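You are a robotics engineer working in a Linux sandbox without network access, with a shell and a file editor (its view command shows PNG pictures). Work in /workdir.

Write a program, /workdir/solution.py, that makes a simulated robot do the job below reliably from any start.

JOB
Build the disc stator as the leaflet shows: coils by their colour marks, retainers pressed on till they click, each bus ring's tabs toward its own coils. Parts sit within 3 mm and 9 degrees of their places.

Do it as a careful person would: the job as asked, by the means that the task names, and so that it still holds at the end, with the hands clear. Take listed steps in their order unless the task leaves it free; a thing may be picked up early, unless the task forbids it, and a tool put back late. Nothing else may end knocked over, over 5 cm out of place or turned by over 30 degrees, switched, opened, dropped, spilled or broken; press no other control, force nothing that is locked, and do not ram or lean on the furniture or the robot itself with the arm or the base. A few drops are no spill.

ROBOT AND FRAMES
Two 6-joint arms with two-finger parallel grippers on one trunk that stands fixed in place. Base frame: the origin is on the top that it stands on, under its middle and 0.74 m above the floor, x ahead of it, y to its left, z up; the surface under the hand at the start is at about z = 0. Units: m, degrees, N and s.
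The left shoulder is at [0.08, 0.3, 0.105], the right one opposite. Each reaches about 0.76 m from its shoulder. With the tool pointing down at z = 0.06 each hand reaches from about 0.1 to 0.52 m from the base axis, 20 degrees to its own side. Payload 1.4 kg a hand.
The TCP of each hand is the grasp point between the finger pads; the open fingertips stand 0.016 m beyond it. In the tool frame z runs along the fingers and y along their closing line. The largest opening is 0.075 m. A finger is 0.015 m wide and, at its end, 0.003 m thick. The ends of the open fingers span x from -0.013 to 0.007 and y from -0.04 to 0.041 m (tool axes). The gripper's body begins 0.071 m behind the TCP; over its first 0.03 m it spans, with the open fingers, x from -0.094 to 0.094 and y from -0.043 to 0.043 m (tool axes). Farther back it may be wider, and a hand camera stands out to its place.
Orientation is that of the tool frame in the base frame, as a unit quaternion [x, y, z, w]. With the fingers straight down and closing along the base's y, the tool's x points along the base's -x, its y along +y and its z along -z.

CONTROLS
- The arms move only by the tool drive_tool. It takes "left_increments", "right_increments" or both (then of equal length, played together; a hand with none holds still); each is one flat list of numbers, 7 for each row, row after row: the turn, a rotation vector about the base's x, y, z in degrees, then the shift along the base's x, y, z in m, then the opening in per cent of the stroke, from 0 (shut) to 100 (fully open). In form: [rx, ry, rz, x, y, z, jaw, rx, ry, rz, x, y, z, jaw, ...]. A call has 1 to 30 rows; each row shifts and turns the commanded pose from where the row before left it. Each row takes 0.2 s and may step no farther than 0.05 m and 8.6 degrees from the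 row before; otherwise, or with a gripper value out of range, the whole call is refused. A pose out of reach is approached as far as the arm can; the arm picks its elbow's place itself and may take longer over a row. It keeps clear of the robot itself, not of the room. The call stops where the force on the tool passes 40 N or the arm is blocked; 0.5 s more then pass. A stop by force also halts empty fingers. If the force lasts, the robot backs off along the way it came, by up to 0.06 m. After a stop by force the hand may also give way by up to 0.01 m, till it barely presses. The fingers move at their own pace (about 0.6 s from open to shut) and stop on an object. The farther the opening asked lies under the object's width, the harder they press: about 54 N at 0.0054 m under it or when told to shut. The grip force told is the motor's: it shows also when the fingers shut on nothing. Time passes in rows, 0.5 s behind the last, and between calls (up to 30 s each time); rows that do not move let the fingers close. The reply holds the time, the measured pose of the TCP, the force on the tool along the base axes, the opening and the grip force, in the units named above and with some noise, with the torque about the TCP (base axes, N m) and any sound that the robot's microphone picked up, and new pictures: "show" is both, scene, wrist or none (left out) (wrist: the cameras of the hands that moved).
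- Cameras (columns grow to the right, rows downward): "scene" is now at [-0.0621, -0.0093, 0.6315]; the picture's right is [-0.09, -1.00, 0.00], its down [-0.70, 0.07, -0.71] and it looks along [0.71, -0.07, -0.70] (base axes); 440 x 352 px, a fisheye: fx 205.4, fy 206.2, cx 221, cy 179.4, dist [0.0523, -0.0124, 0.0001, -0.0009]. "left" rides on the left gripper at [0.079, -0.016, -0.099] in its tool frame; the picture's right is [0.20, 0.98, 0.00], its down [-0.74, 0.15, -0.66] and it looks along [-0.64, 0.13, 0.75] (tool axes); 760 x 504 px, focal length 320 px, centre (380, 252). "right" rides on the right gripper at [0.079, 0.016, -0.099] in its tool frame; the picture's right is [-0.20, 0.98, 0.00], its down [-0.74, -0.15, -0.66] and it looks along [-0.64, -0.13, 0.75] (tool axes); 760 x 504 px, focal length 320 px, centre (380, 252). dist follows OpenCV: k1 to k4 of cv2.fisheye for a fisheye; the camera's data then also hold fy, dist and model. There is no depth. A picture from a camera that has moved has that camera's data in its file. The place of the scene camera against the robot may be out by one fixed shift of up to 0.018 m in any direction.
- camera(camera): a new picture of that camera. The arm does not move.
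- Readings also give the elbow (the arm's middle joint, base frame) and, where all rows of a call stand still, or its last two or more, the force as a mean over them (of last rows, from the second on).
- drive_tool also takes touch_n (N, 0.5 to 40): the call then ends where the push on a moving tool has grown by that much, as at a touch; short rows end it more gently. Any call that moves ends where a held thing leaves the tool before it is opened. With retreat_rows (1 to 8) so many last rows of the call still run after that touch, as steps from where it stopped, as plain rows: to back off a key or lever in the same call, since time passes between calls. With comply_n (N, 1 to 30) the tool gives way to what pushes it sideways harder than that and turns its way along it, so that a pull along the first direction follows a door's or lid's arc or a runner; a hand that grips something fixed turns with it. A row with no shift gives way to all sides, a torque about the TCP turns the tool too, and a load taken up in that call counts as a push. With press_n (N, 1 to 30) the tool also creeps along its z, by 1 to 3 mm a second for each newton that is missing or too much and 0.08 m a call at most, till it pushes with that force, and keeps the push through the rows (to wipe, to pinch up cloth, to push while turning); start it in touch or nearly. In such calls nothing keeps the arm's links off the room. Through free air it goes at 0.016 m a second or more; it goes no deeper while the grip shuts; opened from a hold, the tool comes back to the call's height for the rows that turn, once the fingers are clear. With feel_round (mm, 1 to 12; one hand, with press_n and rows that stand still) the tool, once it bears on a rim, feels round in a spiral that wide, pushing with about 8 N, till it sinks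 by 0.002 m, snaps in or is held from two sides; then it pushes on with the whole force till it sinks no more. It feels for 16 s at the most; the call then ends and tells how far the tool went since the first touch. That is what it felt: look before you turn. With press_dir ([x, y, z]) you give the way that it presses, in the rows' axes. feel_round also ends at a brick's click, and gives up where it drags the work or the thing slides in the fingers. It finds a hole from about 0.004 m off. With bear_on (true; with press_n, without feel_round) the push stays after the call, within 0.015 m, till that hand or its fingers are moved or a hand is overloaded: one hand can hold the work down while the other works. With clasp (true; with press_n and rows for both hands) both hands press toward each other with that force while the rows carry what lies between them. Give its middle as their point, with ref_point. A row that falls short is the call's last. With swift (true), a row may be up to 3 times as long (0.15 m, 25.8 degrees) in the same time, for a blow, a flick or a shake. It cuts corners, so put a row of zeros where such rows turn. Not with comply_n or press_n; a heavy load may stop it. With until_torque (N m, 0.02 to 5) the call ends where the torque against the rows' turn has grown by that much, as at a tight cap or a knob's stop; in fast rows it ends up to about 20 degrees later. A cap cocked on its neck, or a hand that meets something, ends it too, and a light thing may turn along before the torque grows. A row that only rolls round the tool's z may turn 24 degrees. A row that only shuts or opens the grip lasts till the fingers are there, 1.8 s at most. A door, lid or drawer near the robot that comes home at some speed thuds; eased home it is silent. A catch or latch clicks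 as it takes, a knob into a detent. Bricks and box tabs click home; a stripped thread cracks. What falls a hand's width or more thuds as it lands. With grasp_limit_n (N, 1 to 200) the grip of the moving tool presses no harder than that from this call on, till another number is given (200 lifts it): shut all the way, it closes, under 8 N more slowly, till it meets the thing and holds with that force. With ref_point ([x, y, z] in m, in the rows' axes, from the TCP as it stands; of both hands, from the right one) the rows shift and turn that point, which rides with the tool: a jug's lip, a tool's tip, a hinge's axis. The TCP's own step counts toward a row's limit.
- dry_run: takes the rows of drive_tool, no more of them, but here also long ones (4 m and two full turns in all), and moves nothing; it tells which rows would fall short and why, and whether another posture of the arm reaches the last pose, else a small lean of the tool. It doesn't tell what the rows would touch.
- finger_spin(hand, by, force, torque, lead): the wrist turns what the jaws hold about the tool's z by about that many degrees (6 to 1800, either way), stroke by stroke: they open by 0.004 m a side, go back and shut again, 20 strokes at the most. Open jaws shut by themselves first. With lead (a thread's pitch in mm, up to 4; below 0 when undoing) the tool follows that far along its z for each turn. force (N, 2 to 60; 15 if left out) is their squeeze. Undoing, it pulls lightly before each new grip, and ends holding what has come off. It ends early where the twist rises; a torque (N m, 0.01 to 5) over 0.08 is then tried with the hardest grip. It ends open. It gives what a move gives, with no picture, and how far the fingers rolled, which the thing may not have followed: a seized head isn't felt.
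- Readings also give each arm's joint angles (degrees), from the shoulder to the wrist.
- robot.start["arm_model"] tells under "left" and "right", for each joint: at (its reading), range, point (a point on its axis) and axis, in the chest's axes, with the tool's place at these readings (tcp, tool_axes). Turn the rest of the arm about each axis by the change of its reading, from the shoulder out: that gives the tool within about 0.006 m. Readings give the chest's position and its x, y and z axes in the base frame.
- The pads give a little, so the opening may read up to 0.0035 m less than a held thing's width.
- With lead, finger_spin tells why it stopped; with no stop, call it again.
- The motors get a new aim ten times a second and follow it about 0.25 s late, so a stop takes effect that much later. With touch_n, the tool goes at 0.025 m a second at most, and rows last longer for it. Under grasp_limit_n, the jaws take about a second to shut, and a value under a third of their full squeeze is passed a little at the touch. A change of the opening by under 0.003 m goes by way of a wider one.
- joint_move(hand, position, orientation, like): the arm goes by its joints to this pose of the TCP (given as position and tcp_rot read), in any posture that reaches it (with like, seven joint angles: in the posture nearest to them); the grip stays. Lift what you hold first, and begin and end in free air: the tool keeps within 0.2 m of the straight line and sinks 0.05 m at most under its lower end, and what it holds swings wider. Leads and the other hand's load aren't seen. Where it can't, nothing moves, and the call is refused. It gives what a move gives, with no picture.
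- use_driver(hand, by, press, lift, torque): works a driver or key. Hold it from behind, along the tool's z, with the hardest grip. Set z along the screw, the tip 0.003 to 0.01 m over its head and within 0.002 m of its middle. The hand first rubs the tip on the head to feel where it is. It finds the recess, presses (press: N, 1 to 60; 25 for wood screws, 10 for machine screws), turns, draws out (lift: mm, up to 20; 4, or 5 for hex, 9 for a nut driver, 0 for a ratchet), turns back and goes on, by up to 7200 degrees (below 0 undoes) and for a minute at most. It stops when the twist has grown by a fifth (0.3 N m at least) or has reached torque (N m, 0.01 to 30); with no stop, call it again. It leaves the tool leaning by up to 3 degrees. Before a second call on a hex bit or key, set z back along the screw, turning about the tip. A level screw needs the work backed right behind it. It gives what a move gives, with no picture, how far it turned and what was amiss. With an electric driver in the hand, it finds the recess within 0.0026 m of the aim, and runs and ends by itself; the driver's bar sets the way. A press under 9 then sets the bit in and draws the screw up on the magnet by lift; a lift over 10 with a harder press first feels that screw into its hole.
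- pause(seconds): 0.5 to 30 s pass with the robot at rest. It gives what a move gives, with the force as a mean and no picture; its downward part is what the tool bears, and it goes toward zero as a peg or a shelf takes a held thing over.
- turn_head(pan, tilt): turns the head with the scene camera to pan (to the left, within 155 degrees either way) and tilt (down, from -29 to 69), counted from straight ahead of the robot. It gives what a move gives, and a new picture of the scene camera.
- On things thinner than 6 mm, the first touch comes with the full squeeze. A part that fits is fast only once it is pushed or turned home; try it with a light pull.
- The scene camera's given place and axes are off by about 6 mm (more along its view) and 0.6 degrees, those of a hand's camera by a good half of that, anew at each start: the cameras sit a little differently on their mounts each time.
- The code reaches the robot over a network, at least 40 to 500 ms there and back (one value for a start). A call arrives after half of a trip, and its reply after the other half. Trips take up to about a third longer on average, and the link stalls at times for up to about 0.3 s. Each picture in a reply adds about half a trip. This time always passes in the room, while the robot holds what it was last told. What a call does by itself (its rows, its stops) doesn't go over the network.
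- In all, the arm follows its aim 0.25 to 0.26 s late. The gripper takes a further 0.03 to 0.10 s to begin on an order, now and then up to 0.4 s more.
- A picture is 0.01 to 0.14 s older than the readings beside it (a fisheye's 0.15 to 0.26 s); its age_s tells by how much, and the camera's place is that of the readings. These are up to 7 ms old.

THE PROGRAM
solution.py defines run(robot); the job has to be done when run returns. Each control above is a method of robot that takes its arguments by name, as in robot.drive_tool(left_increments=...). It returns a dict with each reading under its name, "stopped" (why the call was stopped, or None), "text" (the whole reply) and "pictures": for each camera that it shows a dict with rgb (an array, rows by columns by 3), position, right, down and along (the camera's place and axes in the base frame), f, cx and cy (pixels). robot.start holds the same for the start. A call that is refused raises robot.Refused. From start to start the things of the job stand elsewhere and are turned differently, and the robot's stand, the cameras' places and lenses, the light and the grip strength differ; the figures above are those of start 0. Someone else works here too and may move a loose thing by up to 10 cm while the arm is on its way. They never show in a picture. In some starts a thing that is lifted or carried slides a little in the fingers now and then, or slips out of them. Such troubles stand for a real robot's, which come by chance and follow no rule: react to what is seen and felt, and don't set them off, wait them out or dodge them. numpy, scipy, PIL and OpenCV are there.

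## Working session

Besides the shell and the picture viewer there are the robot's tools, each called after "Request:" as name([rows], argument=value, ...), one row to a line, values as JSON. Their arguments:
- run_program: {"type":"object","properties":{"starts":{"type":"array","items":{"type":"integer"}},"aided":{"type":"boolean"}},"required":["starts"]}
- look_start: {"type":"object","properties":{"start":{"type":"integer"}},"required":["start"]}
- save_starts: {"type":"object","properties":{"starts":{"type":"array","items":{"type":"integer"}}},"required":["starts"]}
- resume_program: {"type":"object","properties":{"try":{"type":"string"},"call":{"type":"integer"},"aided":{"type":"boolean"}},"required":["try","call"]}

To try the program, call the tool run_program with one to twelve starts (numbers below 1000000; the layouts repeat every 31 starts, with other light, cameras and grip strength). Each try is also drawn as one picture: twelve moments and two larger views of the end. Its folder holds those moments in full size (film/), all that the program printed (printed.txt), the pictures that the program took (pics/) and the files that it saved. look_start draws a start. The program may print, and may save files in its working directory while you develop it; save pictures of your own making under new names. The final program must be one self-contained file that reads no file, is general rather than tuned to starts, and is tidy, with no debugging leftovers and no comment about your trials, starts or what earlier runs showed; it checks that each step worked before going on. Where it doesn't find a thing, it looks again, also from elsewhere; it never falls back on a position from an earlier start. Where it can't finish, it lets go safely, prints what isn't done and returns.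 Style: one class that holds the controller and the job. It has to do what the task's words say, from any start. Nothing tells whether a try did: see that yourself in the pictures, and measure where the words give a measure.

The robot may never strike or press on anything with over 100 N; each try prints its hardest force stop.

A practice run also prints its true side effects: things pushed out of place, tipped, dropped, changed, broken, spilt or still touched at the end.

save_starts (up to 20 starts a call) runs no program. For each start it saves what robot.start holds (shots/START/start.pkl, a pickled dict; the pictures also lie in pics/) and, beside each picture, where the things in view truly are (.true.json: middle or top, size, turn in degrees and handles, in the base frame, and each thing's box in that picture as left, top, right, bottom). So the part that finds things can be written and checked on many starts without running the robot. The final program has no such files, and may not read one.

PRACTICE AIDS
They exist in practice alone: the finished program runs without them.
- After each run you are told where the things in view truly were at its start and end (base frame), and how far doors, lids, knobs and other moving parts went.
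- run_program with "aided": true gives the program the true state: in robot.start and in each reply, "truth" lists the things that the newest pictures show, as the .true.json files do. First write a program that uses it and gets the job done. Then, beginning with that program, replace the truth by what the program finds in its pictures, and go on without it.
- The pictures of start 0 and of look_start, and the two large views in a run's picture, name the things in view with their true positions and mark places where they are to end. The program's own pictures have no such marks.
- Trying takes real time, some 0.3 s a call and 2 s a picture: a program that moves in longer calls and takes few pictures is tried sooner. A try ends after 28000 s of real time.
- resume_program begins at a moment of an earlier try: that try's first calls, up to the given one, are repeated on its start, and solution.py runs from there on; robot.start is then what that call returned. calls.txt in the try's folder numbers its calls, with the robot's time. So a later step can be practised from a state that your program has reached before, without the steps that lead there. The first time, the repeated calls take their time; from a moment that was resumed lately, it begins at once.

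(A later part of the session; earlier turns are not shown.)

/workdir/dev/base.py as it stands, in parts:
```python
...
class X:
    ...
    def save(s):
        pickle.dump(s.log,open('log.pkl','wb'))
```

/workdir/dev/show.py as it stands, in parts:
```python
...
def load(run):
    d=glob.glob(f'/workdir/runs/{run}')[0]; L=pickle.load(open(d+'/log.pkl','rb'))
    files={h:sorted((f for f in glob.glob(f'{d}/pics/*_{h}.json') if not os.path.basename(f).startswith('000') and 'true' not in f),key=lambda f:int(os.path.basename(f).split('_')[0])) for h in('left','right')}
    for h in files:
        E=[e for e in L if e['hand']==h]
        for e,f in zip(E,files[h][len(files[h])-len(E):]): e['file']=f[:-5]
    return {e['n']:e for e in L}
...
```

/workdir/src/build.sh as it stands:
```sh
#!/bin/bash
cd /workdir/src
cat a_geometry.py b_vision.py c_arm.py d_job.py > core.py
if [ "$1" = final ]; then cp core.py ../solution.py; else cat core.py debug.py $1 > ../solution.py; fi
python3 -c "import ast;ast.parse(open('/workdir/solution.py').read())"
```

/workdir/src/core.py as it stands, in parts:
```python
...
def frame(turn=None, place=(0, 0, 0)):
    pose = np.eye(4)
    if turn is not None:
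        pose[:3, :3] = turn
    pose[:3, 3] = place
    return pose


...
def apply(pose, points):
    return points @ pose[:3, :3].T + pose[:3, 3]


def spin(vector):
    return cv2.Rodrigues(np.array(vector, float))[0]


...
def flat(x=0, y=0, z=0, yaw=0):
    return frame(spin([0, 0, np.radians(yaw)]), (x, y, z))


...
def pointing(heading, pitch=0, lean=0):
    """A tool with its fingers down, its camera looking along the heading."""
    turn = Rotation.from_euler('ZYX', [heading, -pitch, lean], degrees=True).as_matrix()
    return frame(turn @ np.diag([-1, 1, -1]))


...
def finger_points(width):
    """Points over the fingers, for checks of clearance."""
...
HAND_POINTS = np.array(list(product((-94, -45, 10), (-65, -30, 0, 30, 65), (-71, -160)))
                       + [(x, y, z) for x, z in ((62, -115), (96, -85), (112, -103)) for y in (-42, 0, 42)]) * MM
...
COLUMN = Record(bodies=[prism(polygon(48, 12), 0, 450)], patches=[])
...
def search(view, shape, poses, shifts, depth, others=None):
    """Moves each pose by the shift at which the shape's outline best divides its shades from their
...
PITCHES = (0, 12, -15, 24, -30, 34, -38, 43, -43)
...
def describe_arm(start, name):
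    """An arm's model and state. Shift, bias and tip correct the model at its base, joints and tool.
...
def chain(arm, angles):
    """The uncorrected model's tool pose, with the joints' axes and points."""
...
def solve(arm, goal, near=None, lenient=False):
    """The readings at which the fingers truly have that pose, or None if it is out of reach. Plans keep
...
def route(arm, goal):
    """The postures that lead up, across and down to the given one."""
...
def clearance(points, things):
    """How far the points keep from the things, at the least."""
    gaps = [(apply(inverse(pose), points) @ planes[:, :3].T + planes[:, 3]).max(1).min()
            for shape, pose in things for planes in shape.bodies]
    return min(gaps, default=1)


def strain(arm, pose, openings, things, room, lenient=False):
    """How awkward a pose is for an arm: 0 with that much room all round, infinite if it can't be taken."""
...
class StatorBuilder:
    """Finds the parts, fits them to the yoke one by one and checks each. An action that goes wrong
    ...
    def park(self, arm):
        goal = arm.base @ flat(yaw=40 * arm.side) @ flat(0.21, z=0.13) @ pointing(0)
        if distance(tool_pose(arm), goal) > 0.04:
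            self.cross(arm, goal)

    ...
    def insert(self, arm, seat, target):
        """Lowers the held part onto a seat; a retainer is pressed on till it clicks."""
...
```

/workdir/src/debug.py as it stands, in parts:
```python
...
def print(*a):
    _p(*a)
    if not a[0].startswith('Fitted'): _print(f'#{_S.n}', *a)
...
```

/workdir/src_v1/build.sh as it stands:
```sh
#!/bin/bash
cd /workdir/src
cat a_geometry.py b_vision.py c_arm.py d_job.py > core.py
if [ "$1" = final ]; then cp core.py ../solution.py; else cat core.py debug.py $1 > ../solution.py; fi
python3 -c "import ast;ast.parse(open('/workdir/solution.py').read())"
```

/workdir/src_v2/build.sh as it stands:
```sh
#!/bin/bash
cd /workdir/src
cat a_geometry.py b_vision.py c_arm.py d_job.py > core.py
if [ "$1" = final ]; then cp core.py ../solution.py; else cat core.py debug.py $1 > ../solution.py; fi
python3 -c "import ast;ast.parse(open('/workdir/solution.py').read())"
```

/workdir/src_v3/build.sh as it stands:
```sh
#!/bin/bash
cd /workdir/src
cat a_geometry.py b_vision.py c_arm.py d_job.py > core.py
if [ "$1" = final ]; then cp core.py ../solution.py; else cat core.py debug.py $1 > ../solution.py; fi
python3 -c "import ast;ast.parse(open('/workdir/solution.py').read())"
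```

```bash
cd /workdir; grep -hE "^ *#[0-9]+ \{" runs/01[78]_*/dbg.txt | grep -vE "TOUCH|heard" | cut -c1-330 | head -40
```

```text
  #329 {} F [-1.9, 2.6, -1.9] z 0.1005 w 0.0751 left hand out of reach, approached as far as the arm can: row 10 (row 10: joint 4 at its end (1 is at the shoulder); short by 0.011 m and 0.0 degrees)
  #330 {} F [-0.6, -0.7, -0.9] z 0.1027 w 0.0751 left hand out of reach, approached as far as the arm can: row 1 (row 1: joint 4 at its end (1 is at the shoulder); short by 0.006 m and 0.0 degrees)
  #331 {} F [0.1, -0.9, -1.2] z 0.1068 w 0.0751 left hand out of reach, approached as far as the arm can: row 1 (row 1: joint 4 at its end (1 is at the shoulder); short by 0.006 m and 0.0 degrees)
  #332 {} F [1.1, -1.1, -0.4] z 0.1109 w 0.0751 left hand out of reach, approached as far as the arm can: row 1 (row 1: joint 4 at its end (1 is at the shoulder); short by 0.006 m and 0.0 degrees)
  #333 {} F [-2.1, 2.8, -1.7] z 0.1043 w 0.0751 left hand out of reach, approached as far as the arm can: row 8 (row 8: joint 4 at its end (1 is at the shoulder); short by 0.011 m and 0.0 degrees)
  #334 {} F [0.9, -2.4, 0.3] z 0.1074 w 0.0751 left hand out of reach, approached as far as the arm can: row 1 (row 1: joint 4 at its end (1 is at the shoulder); short by 0.006 m and 0.0 degrees)
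  #335 {} F [1.6, -1.2, -1.3] z 0.1073 w 0.0751 left hand out of reach, approached as far as the arm can: row 1 (row 1: joint 4 at its end (1 is at the shoulder); short by 0.006 m and 6.0 degrees)
  #105 {} F [-1.1, 0.3, -1.0] z 0.1118 w 0.0001 stopped in row 14 (left hand): the held thing left the tool; the commanded pose is now the measured one
  #303 {} F [0.9, 0.4, 0.2] z 0.0576 w 0.0002 stopped in row 7 (right hand): the held thing left the tool; the commanded pose is now the measured one
  #284 {} F [0.2, 0.2, -1.3] z 0.1095 w 0.0749 left hand out of reach, approached as far as the arm can: row 21 (row 21: the arm would meet the robot's body; short by 0.009 m and 0.0 degrees)
  #170 {} F [1.1, 0.5, 0.1] z 0.0651 w 0.0 stopped in row 7 (left hand): the held thing left the tool; the commanded pose is now the measured one
  #353 {} F [-3.0, 3.6, -1.5] z 0.0531 w 0.0749 left hand out of reach, approached as far as the arm can: row 14 (row 14: joint 4 at its end (1 is at the shoulder); short by 0.007 m and 0.0 degrees)
  #354 {} F [0.9, -1.6, -0.9] z 0.0571 w 0.0749 left hand out of reach, approached as far as the arm can: row 1 (row 1: joint 4 at its end (1 is at the shoulder); short by 0.008 m and 0.0 degrees)
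  #355 {} F [-1.2, 2.5, -2.9] z 0.0623 w 0.0749 left hand out of reach, approached as far as the arm can: row 1 (row 1: joint 4 at its end (1 is at the shoulder); short by 0.008 m and 0.0 degrees)
  #356 {} F [-2.6, 4.0, -3.1] z 0.0642 w 0.0749 left hand out of reach, approached as far as the arm can: row 1 (row 1: joint 4 at its end (1 is at the shoulder); short by 0.004 m and 4.0 degrees)
  #357 {} F [-0.1, 1.0, -2.1] z 0.0664 w 0.0749 left hand out of reach, approached as far as the arm can: row 1 (row 1: joint 4 at its end (1 is at the shoulder); short by 0.007 m and 0.0 degrees)
  #358 {} F [-4.3, 2.9, -2.5] z 0.0697 w 0.0749 left hand out of reach, approached as far as the arm can: row 1 (row 1: joint 4 at its end (1 is at the shoulder); short by 0.004 m and 4.0 degrees)
  #359 {} F [-0.2, 1.6, -2.2] z 0.0718 w 0.0749 left hand out of reach, approached as far as the arm can: row 1 (row 1: joint 4 at its end (1 is at the shoulder); short by 0.007 m and 0.0 degrees)
  #360 {} F [-2.5, 2.0, -1.7] z 0.0725 w 0.0749 left hand out of reach, approached as far as the arm can: row 1 (row 1: joint 4 at its end (1 is at the shoulder); short by 0.005 m and 4.0 degrees)
  #361 {} F [1.7, -2.3, -1.4] z 0.0759 w 0.0749 left hand out of reach, approached as far as the arm can: row 1 (row 1: joint 4 at its end (1 is at the shoulder); short by 0.008 m and 0.0 degrees)
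  #362 {} F [-3.1, 3.8, -2.5] z 0.0792 w 0.0749 left hand out of reach, approached as far as the arm can: row 1 (row 1: joint 4 at its end (1 is at the shoulder); short by 0.005 m and 6.0 degrees)
  #363 {} F [1.8, -1.8, -1.2] z 0.0815 w 0.0749 left hand out of reach, approached as far as the arm can: row 1 (row 1: joint 4 at its end (1 is at the shoulder); short by 0.008 m and 0.0 degrees)
  #364 {} F [-2.8, 3.9, -3.4] z 0.0835 w 0.0749 left hand out of reach, approached as far as the arm can: row 1 (row 1: joint 4 at its end (1 is at the shoulder); short by 0.005 m and 6.0 degrees)
  #365 {} F [0.5, -1.0, -0.8] z 0.0862 w 0.0749 left hand out of reach, approached as far as the arm can: row 1 (row 1: joint 4 at its end (1 is at the shoulder); short by 0.008 m and 0.0 degrees)
  #366 {} F [-3.4, 3.9, -2.7] z 0.0884 w 0.0749 left hand out of reach, approached as far as the arm can: row 1 (row 1: joint 4 at its end (1 is at the shoulder); short by 0.005 m and 6.0 degrees)
  #367 {} F [1.4, -1.9, -1.4] z 0.0907 w 0.0749 left hand out of reach, approached as far as the arm can: row 1 (row 1: joint 4 at its end (1 is at the shoulder); short by 0.008 m and 0.0 degrees)
  #368 {} F [1.0, -2.0, 0.0] z 0.0931 w 0.0749 left hand out of reach, approached as far as the arm can: row 1 (row 1: joint 4 at its end (1 is at the shoulder); short by 0.01 m and 0.0 degrees)
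  #369 {} F [-1.2, 0.3, -2.2] z 0.0964 w 0.0749 left hand out of reach, approached as far as the arm can: row 1 (row 1: joint 4 at its end (1 is at the shoulder); short by 0.008 m and 0.0 degrees)
  #370 {} F [-0.1, -1.7, -0.3] z 0.1002 w 0.0749 left hand out of reach, approached as far as the arm can: row 1 (row 1: joint 4 at its end (1 is at the shoulder); short by 0.009 m and 0.0 degrees)
  #371 {} F [-3.7, 2.7, -2.4] z 0.1159 w 0.0749 left hand out of reach, approached as far as the arm can: row 9 (row 9: joint 4 at its end (1 is at the shoulder); short by 0.008 m and 0.0 degrees)
  #372 {} F [-3.9, 2.9, -2.3] z 0.1009 w 0.0749 left hand out of reach, approached as far as the arm can: row 7 (row 7: joint 4 at its end (1 is at the shoulder); short by 0.01 m and 0.0 degrees)
  #373 {} F [-1.1, 0.7, -2.5] z 0.1008 w 0.0749 left hand out of reach, approached as far as the arm can: row 1 (row 1: joint 4 at its end (1 is at the shoulder); short by 0.009 m and 0.0 degrees)
  #374 {} F [0.4, -1.4, -1.0] z 0.1041 w 0.0749 left hand out of reach, approached as far as the arm can: row 1 (row 1: joint 4 at its end (1 is at the shoulder); short by 0.008 m and 0.0 degrees)
  #375 {} F [1.0, -0.8, -0.9] z 0.091 w 0.0744 stops so far: 1 | stopped in row 13 (right hand): the arm was blocked (arm near the robot's body); the commanded pose is now the measured one
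  #376 {} F [-0.3, 0.1, -0.4] z 0.0778 w 0.0744 right hand out of reach, approached as far as the arm can: row 9 (row 9: the arm would meet the robot's body; short by 0.006 m and 0.0 degrees) | stops so far: 1
  #377 {} F [0.5, 0.5, 1.6] z 0.0724 w 0.0744 right hand out of reach, approached as far as the arm can: row 9 (row 9: the arm would meet the robot's body; short by 0.011 m and 0.0 degrees) | stops so far: 1
  #379 {} F [0.4, 0.7, 0.0] z 0.0714 w 0.0556 right hand out of reach, approached as far as the arm can: row 2 (row 2: the arm would meet the robot's body; short by 0.004 m and 0.0 degrees) | stops so far: 1
  #380 {'touch_n': 10} F [0.2, 0.2, 1.0] z 0.0263 w 0.0556 right hand out of reach, approached as far as the arm can: row 8 (row 8: the arm would meet the robot's body; short by 0.003 m and 0.0 degrees) | stops so far: 1
  #382 {'touch_n': 12} F [1.4, 1.1, 0.5] z 0.0247 w 0.0556 stops so far: 1
  #384 {'touch_n': 12} F [-0.1, 0.7, 1.7] z 0.0247 w 0.0556 stops so far: 1
```

```bash
cd /workdir; grep -l "robot's body" runs/01[5-8]_*/dbg.txt; grep -n -B3 -A22 "arm was blocked" runs/018_*/dbg.txt | cut -c1-250; grep -n -B3 -A3 "#284 {}" runs/01[78]_*/dbg.txt | cut -c1-250; python3 -c "
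import pickle;s=pickle.load(open('shots/0/start.pkl','rb'));print(s['arm_model']['right'])"
```

```text
runs/015_start13/dbg.txt
runs/016_start0/dbg.txt
runs/016_start7/dbg.txt
runs/017_start2/dbg.txt
runs/018_start15/dbg.txt
runs/018_start15/dbg.txt-307-  #374 CHECK True 0.90 110 [ 0.22 -0.49  1.41  0.11  0.01 -0.17]
runs/018_start15/dbg.txt-308-Fitted a yellow bus ring.
runs/018_start15/dbg.txt-309-#374 t=595.8 choose right blue bus ring [ 148.1 -216.3    4.   112.5    1. ] pitch 12 w 0.044 cost 7.9 cpu 0.3
runs/018_start15/dbg.txt:310:  #375 {} F [1.0, -0.8, -0.9] z 0.091 w 0.0744 stops so far: 1 | stopped in row 13 (right hand): the arm was blocked (arm near the robot's body); the commanded pose is now the measured one
runs/018_start15/dbg.txt-311-Planning afresh for a blue bus ring: the arm was held up on its way.
runs/018_start15/dbg.txt-312-#375 t=599.6 choose right blue bus ring [ 148.1 -216.3    4.   112.5    1. ] pitch 24 w 0.044 cost 9.9 cpu 0.4
runs/018_start15/dbg.txt-313-  #376 {} F [-0.3, 0.1, -0.4] z 0.0778 w 0.0744 right hand out of reach, approached as far as the arm can: row 9 (row 9: the arm would meet the robot's body; short by 0.006 m and 0.0 degrees) | stops so far: 1
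runs/018_start15/dbg.txt-314-  #377 {} F [0.5, 0.5, 1.6] z 0.0724 w 0.0744 right hand out of reach, approached as far as the arm can: row 9 (row 9: the arm would meet the robot's body; short by 0.011 m and 0.0 degrees) | stops so far: 1
runs/018_start15/dbg.txt-315-  #378 refind [ 151.3 -214.7    5.   112.4    0.7] tool [ 146.2 -212.8   72.   139.5  156.1] cpu 0.1
runs/018_start15/dbg.txt-316-  #379 {} F [0.4, 0.7, 0.0] z 0.0714 w 0.0556 right hand out of reach, approached as far as the arm can: row 2 (row 2: the arm would meet the robot's body; short by 0.004 m and 0.0 degrees) | stops so far: 1
runs/018_start15/dbg.txt-317-  #380 {'touch_n': 10} F [0.2, 0.2, 1.0] z 0.0263 w 0.0556 right hand out of reach, approached as far as the arm can: row 8 (row 8: the arm would meet the robot's body; short by 0.003 m and 0.0 degrees) | stops so far: 1
runs/018_start15/dbg.txt-318-  #381 refind [ 149.9 -215.1    5.1  112.2    0.6] tool [ 149.6 -212.7   26.   139.4  155.4] cpu 0.1
runs/018_start15/dbg.txt-319-  #382 {'touch_n': 12} F [1.4, 1.1, 0.5] z 0.0247 w 0.0556 stops so far: 1
runs/018_start15/dbg.txt-320-  #383 refind [ 149.9 -215.1    5.   111.8    0.6] tool [ 150.3 -212.6   24.3  139.3  155.4] cpu 0.1
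runs/018_start15/dbg.txt-321-  #384 {'touch_n': 12} F [-0.1, 0.7, 1.7] z 0.0247 w 0.0556 stops so far: 1
runs/018_start15/dbg.txt-322-  #385 refind [ 150.  -215.1    5.   111.7    0.7] tool [ 150.3 -212.7   24.2  139.3  155.4] cpu 0.1
runs/018_start15/dbg.txt-323-  #386 {'touch_n': 12} F [0.5, 0.1, 1.3] z 0.0246 w 0.0556 stops so far: 1
runs/018_start15/dbg.txt-324-  #387 refind [ 150.  -215.1    4.9  111.6    0.7] tool [ 150.2 -212.8   24.1  139.3  155.4] cpu 0.1
runs/018_start15/dbg.txt-325-  #388 {'touch_n': 12} F [-0.6, -0.9, -1.3] z 0.025 w 0.0556 stops so far: 1
runs/018_start15/dbg.txt-326-  #389 refind [ 150.  -215.5    5.4  111.8    0.7] tool [ 150.4 -213.2   24.8  139.2  155.3] cpu 0.1
runs/018_start15/dbg.txt-327-  #390 {} F [0.7, -1.4, 0.0] z 0.0249 w 0.0426 stops so far: 1
runs/018_start15/dbg.txt-328-  #391 {} F [-0.6, -1.2, -2.4] z 0.0638 w 0.0426 stops so far: 1
runs/018_start15/dbg.txt-329-  #392 held [-0.58 -0.39 -0.08  0.06 -0.4   1.85] 0.90 122 w 0.0426 
runs/018_start15/dbg.txt-330-#392 insert right seat [  0.   0.  57. 120.   0.] held [  1.    0.5  19.3  25.1 155.5]
runs/018_start15/dbg.txt-331-  #393 {} F [-0.7, -0.7, 0.5] z 0.1094 w 0.0426 stops so far: 1
runs/018_start15/dbg.txt-332-  #394 held [-0.22 -0.03 -0.15  0.01  0.   -0.04] 0.83 113 w 0.0426 
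runs/017_start2/dbg.txt-255-  #281 notice cpu 0.8 +blue bus ring[ 136.4 -205.2    3.3   59.1    0.4]
runs/017_start2/dbg.txt-256-survey
runs/017_start2/dbg.txt-257-  #283 look [ 84.6 422.3  12.    0.    0. ] 0 None
runs/017_start2/dbg.txt:258:  #284 {} F [0.2, 0.2, -1.3] z 0.1095 w 0.0749 left hand out of reach, approached as far as the arm can: row 21 (row 21: the arm would meet the robot's body; short by 0.009 m and 0.0 degrees)
runs/017_start2/dbg.txt-259-  #285 look [ 230.7 -235.8   12.     0.     0. ] 0 None
runs/017_start2/dbg.txt-260-    #288 notice cpu 1.3 +retainer[ 233.2 -235.3    5.9   -0.1    0.8]
runs/017_start2/dbg.txt-261-  #288 look [ 157.  -415.6   12.     0.     0. ] 0 None
{'at': [0.24, 24.85, 0.0, 72.84, 82.24, 89.77, 0.57], 'range': [[-148.0, 173.0], [-88.0, 118.0], [0.0, 0.0], [2.0, 175.0], [-88.0, 88.0], [2.0, 178.0], [-118.0, 118.0]], 'point': [[0.06, -0.3, -0.0409], [0.08, -0.2999, 0.0], [0.08, -0.2999, 0.0], [0.1909, -0.2994, 0.2396], [0.4418, -0.2984, 0.2663], [0.4814, -0.2982, 0.1924], [0.4419, -0.2983, 0.157]], 'axis': [[0.0, 0.0, 1.0], [-0.0042, 1.0, 0.0], [0.0, 0.0, 0.0], [-0.0042, 1.0, 0.0], [-0.0042, 1.0, 0.0], [-1.0, -0.0042, -0.0014], [0.0014, 0.004, -1.0]], 'slides': [False, False, False, False, False, False, False], 'tcp': [0.3981, -0.2975, 0.0259], 'tool_axes': [[-1.0, 0.0058, -0.0013], [0.0058, 1.0, 0.004], [0.0014, 0.004, -1.0]]}
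```

```bash
cd /workdir/src; cat > exp_e.py <<'EOF'

def run(robot):
    import pickle
    job = StatorBuilder(robot); rng = np.random.default_rng(1); out = []
    for arm in job.arms: job.park(arm)
    n = 0
    while n < 900:
        arm = job.arms[n % 2]
        r, a = rng.uniform(0.07, 0.24), rng.uniform(-150, 130)
        place = arm.base @ flat(yaw=a * arm.side) @ flat(r, z=rng.choice([0.02, 0.06, 0.11]))
        pose = flat(*place[:3, 3]) @ pointing(a * arm.side + rng.uniform(-125, 125), rng.choice(PITCHES))
        angles = solve(arm, pose)
        if angles is None or place[0, 3] < 0.03: continue
        n += 1
        path = route(arm, angles)
        knots = [arm.angles]
        for q in path: knots += list(np.linspace(knots[-1], q, 2 + int(np.abs(q - knots[-1]).max() / 0.05))[1:])
        pick = np.unique(np.linspace(0, len(knots) - 1, 29).round().astype(int))[1:]
        rows, at = [], chain(arm, arm.angles)[0]
        for p in (chain(arm, knots[i])[0] for i in pick):
            turn = Rotation.from_matrix(p[:3, :3] @ at[:3, :3].T).as_rotvec(degrees=True).round(1)
            shift = (p[:3, 3] - at[:3, 3]).round(4)
            at = frame(spin(np.radians(turn)) @ at[:3, :3], at[:3, 3] + shift)
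            rows.append([*turn, *shift, 100])
        try: text = robot.dry_run(**{f'{arm.name}_increments': np.ravel(rows).tolist()})['text']
        except robot.Refused as e: text = 'REFUSED ' + str(e)
        out.append((arm.name, pose, [knots[i] for i in pick], text))
    pickle.dump((out, robot.start['arm_model']), open('map.pkl', 'wb'))
    for o in out[:12]: _print(o[3][:400])
EOF
./build.sh exp_e.py
```

```text
(no output)
```

Request:
run_program(starts=[15], aided=true)

```text
start 15: the program ran to its end; ended at 163 s after 902 calls; force stops 0; side effects: none; picture: runs/022_start15/film.png
truly, at the start (base frame, m): red coil middle [0.227, 0.252, 0.016], turned -57.0 degrees; yellow coil middle [0.371, 0.328, 0.016], turned -112.0 degrees; blue coil middle [0.47, 0.169, 0.016], turned 120.0 degrees; red coil middle [0.415, 0.253, 0.016], turned 149.0 degrees; yellow coil middle [0.328, 0.41, 0.016], turned 65.0 degrees; red bus ring middle [0.409, -0.234, 0.004], turned 58.0 degrees; yellow bus ring middle [0.346, -0.353, 0.004], turned 175.0 degrees; blue bus ring middle [0.152, -0.212, 0.004], turned 112.0 degrees; coil retainer middle [0.197, -0.091, 0.006], turned -8.0 degrees; coil retainer middle [0.221, -0.151, 0.006], turned -70.0 degrees; coil retainer middle [0.248, -0.087, 0.006], turned -174.0 degrees; coil retainer middle [0.461, -0.023, 0.006], turned 169.0 degrees; coil retainer middle [0.42, -0.141, 0.006], turned -70.0 degrees; coil retainer middle [0.505, -0.188, 0.006], turned 8.0 degrees; stator yoke middle [0.32, 0.08, 0.034], turned -90.0 degrees; leaflet middle [0.647, 0.2, 0.133], turned -84.0 degrees
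truly, at the end (base frame, m): red coil middle [0.227, 0.252, 0.016], turned -57.0 degrees; yellow coil middle [0.371, 0.328, 0.016], turned -112.0 degrees; blue coil middle [0.218, 0.425, 0.016], turned 99.0 degrees; blue coil middle [0.47, 0.169, 0.016], turned 120.0 degrees; red coil middle [0.415, 0.253, 0.016], turned 149.0 degrees; yellow coil middle [0.328, 0.41, 0.016], turned 65.0 degrees; red bus ring middle [0.409, -0.234, 0.004], turned 58.0 degrees; yellow bus ring middle [0.346, -0.353, 0.004], turned 175.0 degrees; blue bus ring middle [0.152, -0.212, 0.004], turned 112.0 degrees; coil retainer middle [0.197, -0.091, 0.006], turned -8.0 degrees; coil retainer middle [0.221, -0.151, 0.006], turned -70.0 degrees; coil retainer middle [0.248, -0.087, 0.006], turned -174.0 degrees; coil retainer middle [0.461, -0.023, 0.006], turned 169.0 degrees; coil retainer middle [0.42, -0.141, 0.006], turned -70.0 degrees; coil retainer middle [0.505, -0.188, 0.006], turned 8.0 degrees; stator yoke middle [0.32, 0.08, 0.034], turned -90.0 degrees
left hand would fall short: row 14, 15, 16, 17, 18, 19, 20, 21, 22, 23, 24, 25, 26, 27, 28 (row 14: the arm would meet the robot's body; short by 0.012 m and 4.0 degrees; no clear posture reaches the last pose from here; it does with the tool turned by [8.0, 25.0, -15.0] degrees about the base axes)
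every row is in reach
left hand would fall short: row 27, 28 (row 27: the arm would meet the robot's body; short by 0.006 m and 0.0 degrees; no clear posture reaches the last pose from here)
every row is in reach
left hand would fall short: row 24, 25, 26, 27, 28 (row 24: the arm would meet the robot's body; short by 0.011 m and 0.0 degrees; no clear posture reaches the last pose from here)
right hand would fall short: row 26, 27, 28 (row 26: the arm would meet the robot's body; short by 0.016 m and 0.0 degrees; another posture of the arm reaches the last pose)
left hand would fall short: row 27, 28 (row 27: the arm would meet the robot's body; short by 0.007 m and 0.0 degrees; no clear posture reaches the last pose from here)
every row is in reach
every row is in reach
every row is in reach
left hand would fall short: row 20, 21, 22, 23, 24, 25, 26, 27, 28 (row 20: the arm would meet the robot's body; short by 0.007 m and 0.0 degrees; no clear posture reaches the last pose from here; it does with the tool turned by [15.0, 26.0, 0.0] degrees about the base axes)
right hand would fall short: row 24, 25, 26, 27, 28 (row 24: the arm would meet the robot's body; short by 0.009 m and 0.0 degrees; no clear posture reaches the last pose from here; it does with the tool turned by [-23.0, -9.0, -17.0] degrees about the base axes)
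```

```bash
cd /workdir; cat > dev/t_body.py <<'EOF'
import sys, pickle, re; sys.path.insert(0, '/workdir/src')
from core import *
out, model = pickle.load(open('/workdir/runs/022_start15/map.pkl', 'rb'))
start = pickle.load(open('/workdir/shots/15/start.pkl', 'rb'))
arms = {n: describe_arm(start, n) for n in ('left', 'right')}
data = []
import collections; cnt = collections.Counter()
for name, pose, knots, text in out:
    m = re.search(r'\(row (\d+): ([^;]*);', text)
    cnt[m.group(2) if m else text[:30]] += 1
    first = int(m.group(1)) - 1 if m else len(knots)
    for q in knots[max(0, first - 6):first]: data.append((name, q, 0))
    if m and 'body' in m.group(2): data.append((name, knots[first], 1))
print(cnt)
pickle.dump(data, open('/tmp/body.pkl', 'wb'))
things = lambda: [(COLUMN, flat())] + [(COLUMN, a.base) for a in arms.values()]
# what the present planner accepts
acc = [(n, p, k, t) for n, p, k, t in out if np.isfinite(strain(arms[n], p, [0.056], things(), 0.008))]
print(len(acc), sum('body' in a[3] for a in acc))
for n, p, k, t in acc:
    if 'body' in t:
        a = arms[n]; m = re.search(r'\(row (\d+)', t); i = int(m.group(1)) - 1
        P = chain(a, k[i])[0]; pts = apply(P, np.vstack([HAND_POINTS, finger_points(0.075)]))
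        print(n, i + 1, len(k), np.degrees(k[i]).round(0), (P[:3, 3] * 1e3).round(0), 'gap trunk %.0f base %.0f' % (1e3 * clearance(pts, things()[:1]), 1e3 * clearance(pts, things()[1:])), 'cost %.1f' % strain(a, p, [0.056], things(), 0.008))
EOF
python3 dev/t_body.py
```

```text
Counter({'every row is in reach': 587, "the arm would meet the robot's body": 313})
586 72
left 24 28 [-123.   -3.  133.   84.   73.   23.] [ 77. 394.  90.] gap trunk 299 base 2 cost 6.2
right 26 28 [ 21.   5. 135.  71.  67.  33.] [ 124. -183.   50.] gap trunk 130 base 39 cost 0.0
left 20 28 [-12.  -9. 136.  84. 114. -34.] [110. 402. 100.] gap trunk 285 base 9 cost 0.0
left 24 28 [-63. -31. 144.  69. 105. -84.] [ 40. 447.  70.] gap trunk 316 base 17 cost 0.0
left 25 28 [-49. -32. 140.  72.  90. -64.] [103. 411.  70.] gap trunk 312 base 7 cost 1.0
left 21 28 [  3. -24. 133.  82. 100. -42.] [149. 354. 100.] gap trunk 243 base 1 cost 6.7
right 27 28 [ 64.  18. 120.  85.  91.  -2.] [ 114. -201.   70.] gap trunk 72 base 52 cost 1.3
left 27 28 [-91. -22. 135.  67.  90. -38.] [ 31. 434.  70.] gap trunk 263 base 14 cost 0.0
right 27 28 [ 24.  -5. 143.  73.  59.  39.] [  78. -173.   70.] gap trunk 102 base 11 cost 0.0
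left 27 28 [-92. -30. 153.  23.  94.   6.] [ 45. 524.  25.] gap trunk 317 base 28 cost 0.0
left 24 28 [-38. -17. 136.  74.  98. -33.] [109. 399.  70.] gap trunk 301 base 9 cost 0.0
right 28 28 [ 70. -37. 156.  36. 114.  42.] [ 158. -149.   20.] gap trunk 88 base 11 cost 0.0
left 25 28 [-96.  10. 131.  77.  69.  24.] [126. 404.  60.] gap trunk 335 base 30 cost 0.2
left 26 28 [ 34. -33. 140.  77.  75.  77.] [100. 172.  90.] gap trunk 63 base 9 cost 0.0
left 26 28 [ 76. -16. 148.  70. 128. -58.] [208. 251.  80.] gap trunk 94 base 20 cost 0.0
left 27 28 [-42.   6. 134.  80. 107. -19.] [ 72. 397.  70.] gap trunk 313 base 8 cost 0.3
left 21 28 [103.   2. 116.  80. 112. -46.] [108. 104. 110.] gap trunk -23 base 97 cost 0.0
left 18 28 [103.  -1. 125.  76. 121. -46.] [136. 122. 107.] gap trunk -43 base 80 cost 0.2
left 23 28 [-89. -24. 136.  79.  79.  48.] [126. 392.  90.] gap trunk 291 base 5 cost 3.2
left 28 28 [118. -31. 142.  69.  90. -76.] [ 39. 170.  60.] gap trunk 63 base 22 cost 0.0
right 26 28 [ 28.  12. 130.  81.  92.  -3.] [ 133. -271.   60.] gap trunk 185 base 19 cost 0.2
right 22 28 [ -9. -23. 135.  79.  80.  40.] [ 156. -259.   90.] gap trunk 170 base 5 cost 2.6
left 27 28 [-112.  -34.  142.   78.   47.  -99.] [ 95. 428.  80.] gap trunk 276 base 2 cost 5.6
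right 28 28 [ 48.  12. 125.  77.  72.  24.] [  94. -161.   60.] gap trunk 92 base 48 cost 0.2
right 23 28 [ -7.  -4. 134.  84.  72.  24.] [ 136. -240.   90.] gap trunk 189 base 5 cost 3.2
right 27 28 [-59.  11. 129.  83.  86.   4.] [ 111. -359.   70.] gap trunk 307 base 16 cost 0.9
right 27 28 [-28.  10. 130.  83.  92.  -2.] [ 123. -342.   70.] gap trunk 275 base 16 cost 0.9
left 26 28 [113. -32. 140.  72.  90. -90.] [ 50. 161.  70.] gap trunk 57 base 19 cost 0.0
left 24 28 [105.  -9. 116.  73.  90. -47.] [ 38.  96. 110.] gap trunk -41 base 79 cost 2.4
left 28 28 [-126.  -13.  147.   65.   57.   57.] [104. 446.  60.] gap trunk 305 base 27 cost 0.0
right 28 28 [ 47. -14. 147.  59.  54.  70.] [  49. -120.   60.] gap trunk 36 base 42 cost 0.0
right 28 28 [-40.  -1. 133.  72. 108. -35.] [  99. -433.   60.] gap trunk 343 base 41 cost 0.0
right 27 28 [-15.  -8. 143.  71. 119. -45.] [ 110. -425.   65.] gap trunk 286 base 18 cost 0.0
left 22 28 [103.  -8. 120.  78. 101. -48.] [ 86. 127. 110.] gap trunk -39 base 72 cost 0.0
right 23 28 [ 18. -48. 153.  33. 101.  12.] [ 261. -258.   70.] gap trunk 194 base 4 cost 4.4
right 28 28 [ 66.  -3. 135.  72.  71.  37.] [  30. -170.   60.] gap trunk 56 base 38 cost 0.0
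right 22 28 [  9. -11. 137.  79. 107. -32.] [ 144. -359.   80.] gap trunk 244 base 7 cost 0.0
right 22 28 [ 17. -15. 137.  81.  70.  38.] [ 105. -201.   90.] gap trunk 114 base 3 cost 5.1
left 22 28 [101.  -5. 124.  74. 118. -51.] [135. 114. 108.] gap trunk -40 base 85 cost 0.0
right 28 28 [ -7.   6. 136.  75. 114. -28.] [ 131. -394.   60.] gap trunk 285 base 23 cost 0.0
left 25 28 [ 44. -34. 141.  73.  90. -68.] [167. 253.  70.] gap trunk 152 base 6 cost 2.0
left 28 28 [ 57. -13. 145.  60.  99. -37.] [159. 244.  20.] gap trunk 96 base 17 cost 0.0
right 28 28 [-52.   2. 130.  72. 109. -36.] [  78. -450.   60.] gap trunk 350 base 54 cost 0.0
left 24 28 [-91. -34. 140.  68. 100.  55.] [ 64. 427.  70.] gap trunk 302 base 2 cost 5.6
left 21 28 [104.   1. 119.  78. 117. -44.] [119. 111. 109.] gap trunk -32 base 88 cost 1.9
right 26 28 [ 78.   6. 130.  82.  93.  -3.] [  87. -225.   70.] gap trunk 18 base 9 cost 0.0
left 28 28 [-112.   15.  126.   80.   75.   17.] [ 71. 420.  60.] gap trunk 335 base 34 cost 0.8
left 26 28 [ 70.  20. 108.  76.  72.  35.] [62. 70. 60.] gap trunk 0 base 122 cost 4.6
left 26 28 [ 60. -14. 136.  70.  80.  39.] [ 69. 174.  60.] gap trunk 74 base 28 cost 0.0
left 26 28 [-114.  -32.  136.   77.   90.   55.] [ 50. 412.  90.] gap trunk 299 base 1 cost 7.0
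left 24 28 [-83. -44. 157.  25.  96.   6.] [ 74. 517.  50.] gap trunk 314 base 21 cost 0.0
left 26 28 [ 20. -36. 137.  79.  90. -86.] [181. 303.  90.] gap trunk 200 base 4 cost 3.7
left 26 28 [ 64. -29. 141.  68.  90.  71.] [ 77. 168.  60.] gap trunk 69 base 20 cost 0.0
left 20 28 [ -7. -14. 140.  84. 122. -42.] [107. 419. 110.] gap trunk 263 base 7 cost 1.5
right 24 25 [-78. -26. 151.  23.  76. -21.] [ 133. -519.   25.] gap trunk 334 base 29 cost 0.0
right 26 28 [-36. -39. 157.  38.  53. -54.] [ 237. -342.   30.] gap trunk 289 base 9 cost 0.0
left 28 28 [  49.  -26.  147.   63.   79. -114.] [160. 197.  20.] gap trunk 107 base 17 cost 1.5
left 25 28 [ 30. -15. 140.  83.  63.  42.] [ 63. 180. 100.] gap trunk 95 base 3 cost 4.6
left 26 28 [-134.    7.  135.   75.   67.   27.] [ 58. 421.  60.] gap trunk 307 base 28 cost 0.2
left 20 28 [104.   4. 114.  81. 110. -41.] [100. 106. 110.] gap trunk -27 base 91 cost 0.0
left 28 28 [-101.  -30.  140.   72.  102.  100.] [ 41. 438.  60.] gap trunk 293 base 24 cost 0.0
right 24 25 [-47.   6. 129.  77. 112. -31.] [  78. -439.   70.] gap trunk 349 base 44 cost 0.0
right 27 28 [-35.  -9. 137.  73. 112. -44.] [  90. -432.   70.] gap trunk 330 base 27 cost 0.0
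right 25 28 [-26. -26. 146.  67.  77.  62.] [ 181. -274.   50.] gap trunk 187 base 11 cost 0.0
right 28 28 [ 66.  14. 124.  81.  88.   3.] [  96. -195.   60.] gap trunk 63 base 40 cost 0.9
left 26 28 [ 68. -31. 140.  71.  78. -95.] [118. 178.  60.] gap trunk 65 base 22 cost 0.0
left 25 28 [-51. -16. 142.  78.  61.  46.] [187. 284.  90.] gap trunk 238 base 8 cost 0.2
left 28 28 [ 17.  13. 130.  81.  92.  -2.] [138. 283.  60.] gap trunk 209 base 21 cost 1.0
left 28 28 [ 99. -12. 142.  70. 113. -47.] [139. 194.  60.] gap trunk 17 base 21 cost 0.0
left 27 28 [ 56. -24. 138.  76.  79.  47.] [ 59. 188.  80.] gap trunk 87 base 5 cost 3.1
right 28 28 [ 35.   8. 135.  67.  90.   0.] [ 137. -244.   20.] gap trunk 163 base 3 cost 5.1
left 28 28 [-49. -33. 141.  73. 102. 100.] [150. 390.  60.] gap trunk 295 base 11 cost 0.0
```

```bash
cd /workdir; cat > dev/t_body2.py <<'EOF'
import sys, pickle, re, json, glob; sys.path.insert(0, '/workdir/src')
from core import *
start = pickle.load(open('/workdir/shots/15/start.pkl', 'rb'))
arms = {n: describe_arm(start, n) for n in ('left', 'right')}
data = pickle.load(open('/tmp/body.pkl', 'rb'))
out, model = pickle.load(open('/workdir/runs/022_start15/map.pkl', 'rb'))
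# add blocked end poses
for name, pose, knots, text in out:
    if 'no clear posture' in text or 'another posture' in text: data.append((name, knots[-1], 2))
def seg(p, a, b):
    t = np.clip((p - a) @ (b - a) / ((b - a) @ (b - a)), 0, 1); return np.linalg.norm(p - a - t[:, None] * (b - a), axis=1)
F = []
for n, q, y in data:
    a = arms[n]; P, ax, pts = chain(a, q)
    hand = apply(P, HAND_POINTS); fing = apply(P, finger_points(0.075)); wr = np.array([pts[3], pts[4], pts[5]])
    base = pts[0] * (1, 1, 0)
    axis = apply(P, np.array([[0, 0, z] for z in (0, -0.05, -0.1)]))
    F.append([y, -np.degrees(q[0]) * -a.side * -1 if 0 else np.degrees(q[0]) * a.side, np.degrees(q[2]), np.degrees(q[3]),
              seg(hand, pts[1], pts[2]).min(), seg(fing, pts[1], pts[2]).min(), seg(hand, base, base + (0, 0, 0.1)).min(), seg(fing, base, base + (0, 0, 0.1)).min(),
              np.linalg.norm(np.vstack([hand, fing])[:, :2], axis=1).min(), seg(axis, pts[1], pts[2]).min(), np.linalg.norm(axis - pts[1], axis=1).min()])
F = np.array(F); np.save('/tmp/F.npy', F)
import matplotlib; matplotlib.use('Agg')
EOF
python3 dev/t_body2.py 2>&1 | tail -1; python3 - <<'EOF'
import numpy as np, itertools
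F=np.load('/tmp/F.npy'); y=F[:,0]>0
names='y j1 elbow j5 hand-upper fing-upper hand-base fing-base trunk axis-upper axis-shoulder'.split()
ok=F[:,8]>0.075
print('trunk: free min', np.percentile(F[~y,8],[0,0.1,1,5]))
for i in range(1,11): print(names[i], 'free', np.percentile(F[ok&~y,i],[0,1,5,25,50,100]).round(3), 'blocked', np.percentile(F[ok&y,i],[0,25,50,75,95,99,100]).round(3))
best=[]
for i,j,k in itertools.combinations(range(4,11),3):
    g=[np.percentile(F[y,c],np.arange(0,100,6)) for c in (i,j,k)]
    for a,b,c in itertools.product(*g):
        p=(F[:,i]<a)|(F[:,j]<b)|(F[:,k]<c)
        best.append(((y&~p).sum()*8+(~y&p).sum(),(y&~p).sum(),(~y&p).sum(),names[i],a,names[j],b,names[k],c))
best.sort(); print(y.sum(),(~y).sum())
for b in best[:6]: print(b)
EOF
python3 - <<'EOF'
import json,glob,numpy as np
for s in range(31):
    t=json.load(open(f'/workdir/shots/{s}/pics/000_scene.true.json'))['things']
    for p in t:
        c=np.array(p['centre'][:2]); d=min(np.linalg.norm(c-(0.06,y)) for y in (-.3,.3))
        if d<0.14 or np.linalg.norm(c)<0.16: print(s,p['name'],c,round(d,3),round(np.linalg.norm(c),3),p['yaw'])
EOF
```

```text
ModuleNotFoundError: No module named 'matplotlib'
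trunk: free min [0.00495951 0.00805436 0.02238933 0.05955499]
j1 free [-134.376 -112.367  -88.085  -38.607   -1.225  126.304] blocked [-143.589  -48.798   -6.483   37.721   89.267  118.243  145.535]
elbow free [ 92.604 100.218 104.751 118.546 126.981 160.294] blocked [120.15  135.645 141.003 147.069 156.6   162.918 165.25 ]
j5 free [10.023 36.069 48.911 64.426 73.665 85.998] blocked [15.641 60.327 70.413 79.974 85.063 85.729 85.994]
hand-upper free [0.002 0.015 0.029 0.054 0.077 0.163] blocked [0.002 0.019 0.031 0.047 0.061 0.08  0.086]
fing-upper free [0.042 0.048 0.057 0.086 0.118 0.212] blocked [0.    0.041 0.054 0.08  0.131 0.148 0.163]
hand-base free [0.013 0.038 0.058 0.09  0.119 0.207] blocked [0.002 0.04  0.057 0.079 0.104 0.121 0.14 ]
fing-base free [0.054 0.065 0.074 0.103 0.135 0.218] blocked [0.007 0.055 0.066 0.093 0.15  0.167 0.18 ]
trunk free [0.075 0.081 0.103 0.213 0.305 0.497] blocked [0.082 0.175 0.25  0.315 0.359 0.386 0.401]
axis-upper free [0.053 0.075 0.095 0.129 0.155 0.222] blocked [0.007 0.075 0.093 0.111 0.136 0.146 0.159]
axis-shoulder free [0.053 0.075 0.095 0.129 0.155 0.232] blocked [0.007 0.075 0.093 0.111 0.136 0.146 0.159]
626 5400
(np.int64(1290), np.int64(73), np.int64(706), 'hand-base', np.float64(0.05957303827602741), 'fing-base', np.float64(0.07862965688542208), 'trunk', np.float64(0.031019074687332466))
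(np.int64(1322), np.int64(63), np.int64(818), 'hand-base', np.float64(0.0649477644264301), 'fing-base', np.float64(0.07862965688542208), 'trunk', np.float64(0.031019074687332466))
(np.int64(1352), np.int64(104), np.int64(520), 'hand-upper', np.float64(0.027571752130896507), 'fing-base', np.float64(0.07346530355575917), 'trunk', np.float64(0.031019074687332466))
(np.int64(1354), np.int64(88), np.int64(650), 'hand-upper', np.float64(0.03200221859404982), 'fing-base', np.float64(0.07346530355575917), 'trunk', np.float64(0.031019074687332466))
(np.int64(1358), np.int64(90), np.int64(638), 'hand-base', np.float64(0.054854699245350025), 'fing-base', np.float64(0.07862965688542208), 'trunk', np.float64(0.031019074687332466))
(np.int64(1359), np.int64(90), np.int64(639), 'hand-upper', np.float64(0.027571752130896507), 'fing-base', np.float64(0.07862965688542208), 'trunk', np.float64(0.031019074687332466))
2 yellow coil [0.176 0.377] 0.139 0.416 111.0
2 blue bus ring [ 0.13  -0.204] 0.119 0.242 60.0
3 blue bus ring [ 0.175 -0.23 ] 0.135 0.289 97.0
5 yellow coil [0.165 0.292] 0.105 0.335 -55.0
6 blue bus ring [ 0.096 -0.084] 0.219 0.128 -155.0
6 coil retainer [0.134 0.004] 0.305 0.134 -104.0
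7 blue bus ring [ 0.111 -0.173] 0.137 0.206 -58.0
9 yellow bus ring [ 0.175 -0.307] 0.115 0.353 -136.0
9 coil retainer [ 0.117 -0.076] 0.231 0.14 -40.0
10 blue coil [0.129 0.415] 0.134 0.435 -170.0
14 blue coil [0.188 0.266] 0.132 0.326 33.0
15 blue bus ring [ 0.152 -0.212] 0.127 0.261 112.0
16 coil retainer [0.116 0.061] 0.245 0.131 7.0
17 yellow bus ring [ 0.181 -0.312] 0.122 0.361 -136.0
17 coil retainer [ 0.088 -0.069] 0.233 0.112 106.0
19 red coil [0.13  0.185] 0.135 0.226 -83.0
19 coil retainer [0.142 0.011] 0.3 0.142 147.0
21 coil retainer [0.123 0.052] 0.256 0.134 -98.0
22 coil retainer [ 0.082 -0.093] 0.208 0.124 105.0
25 coil retainer [ 0.108 -0.031] 0.273 0.112 123.0
28 coil retainer [ 0.154 -0.002] 0.312 0.154 26.0
29 blue bus ring [ 0.176 -0.283] 0.117 0.333 109.0
```

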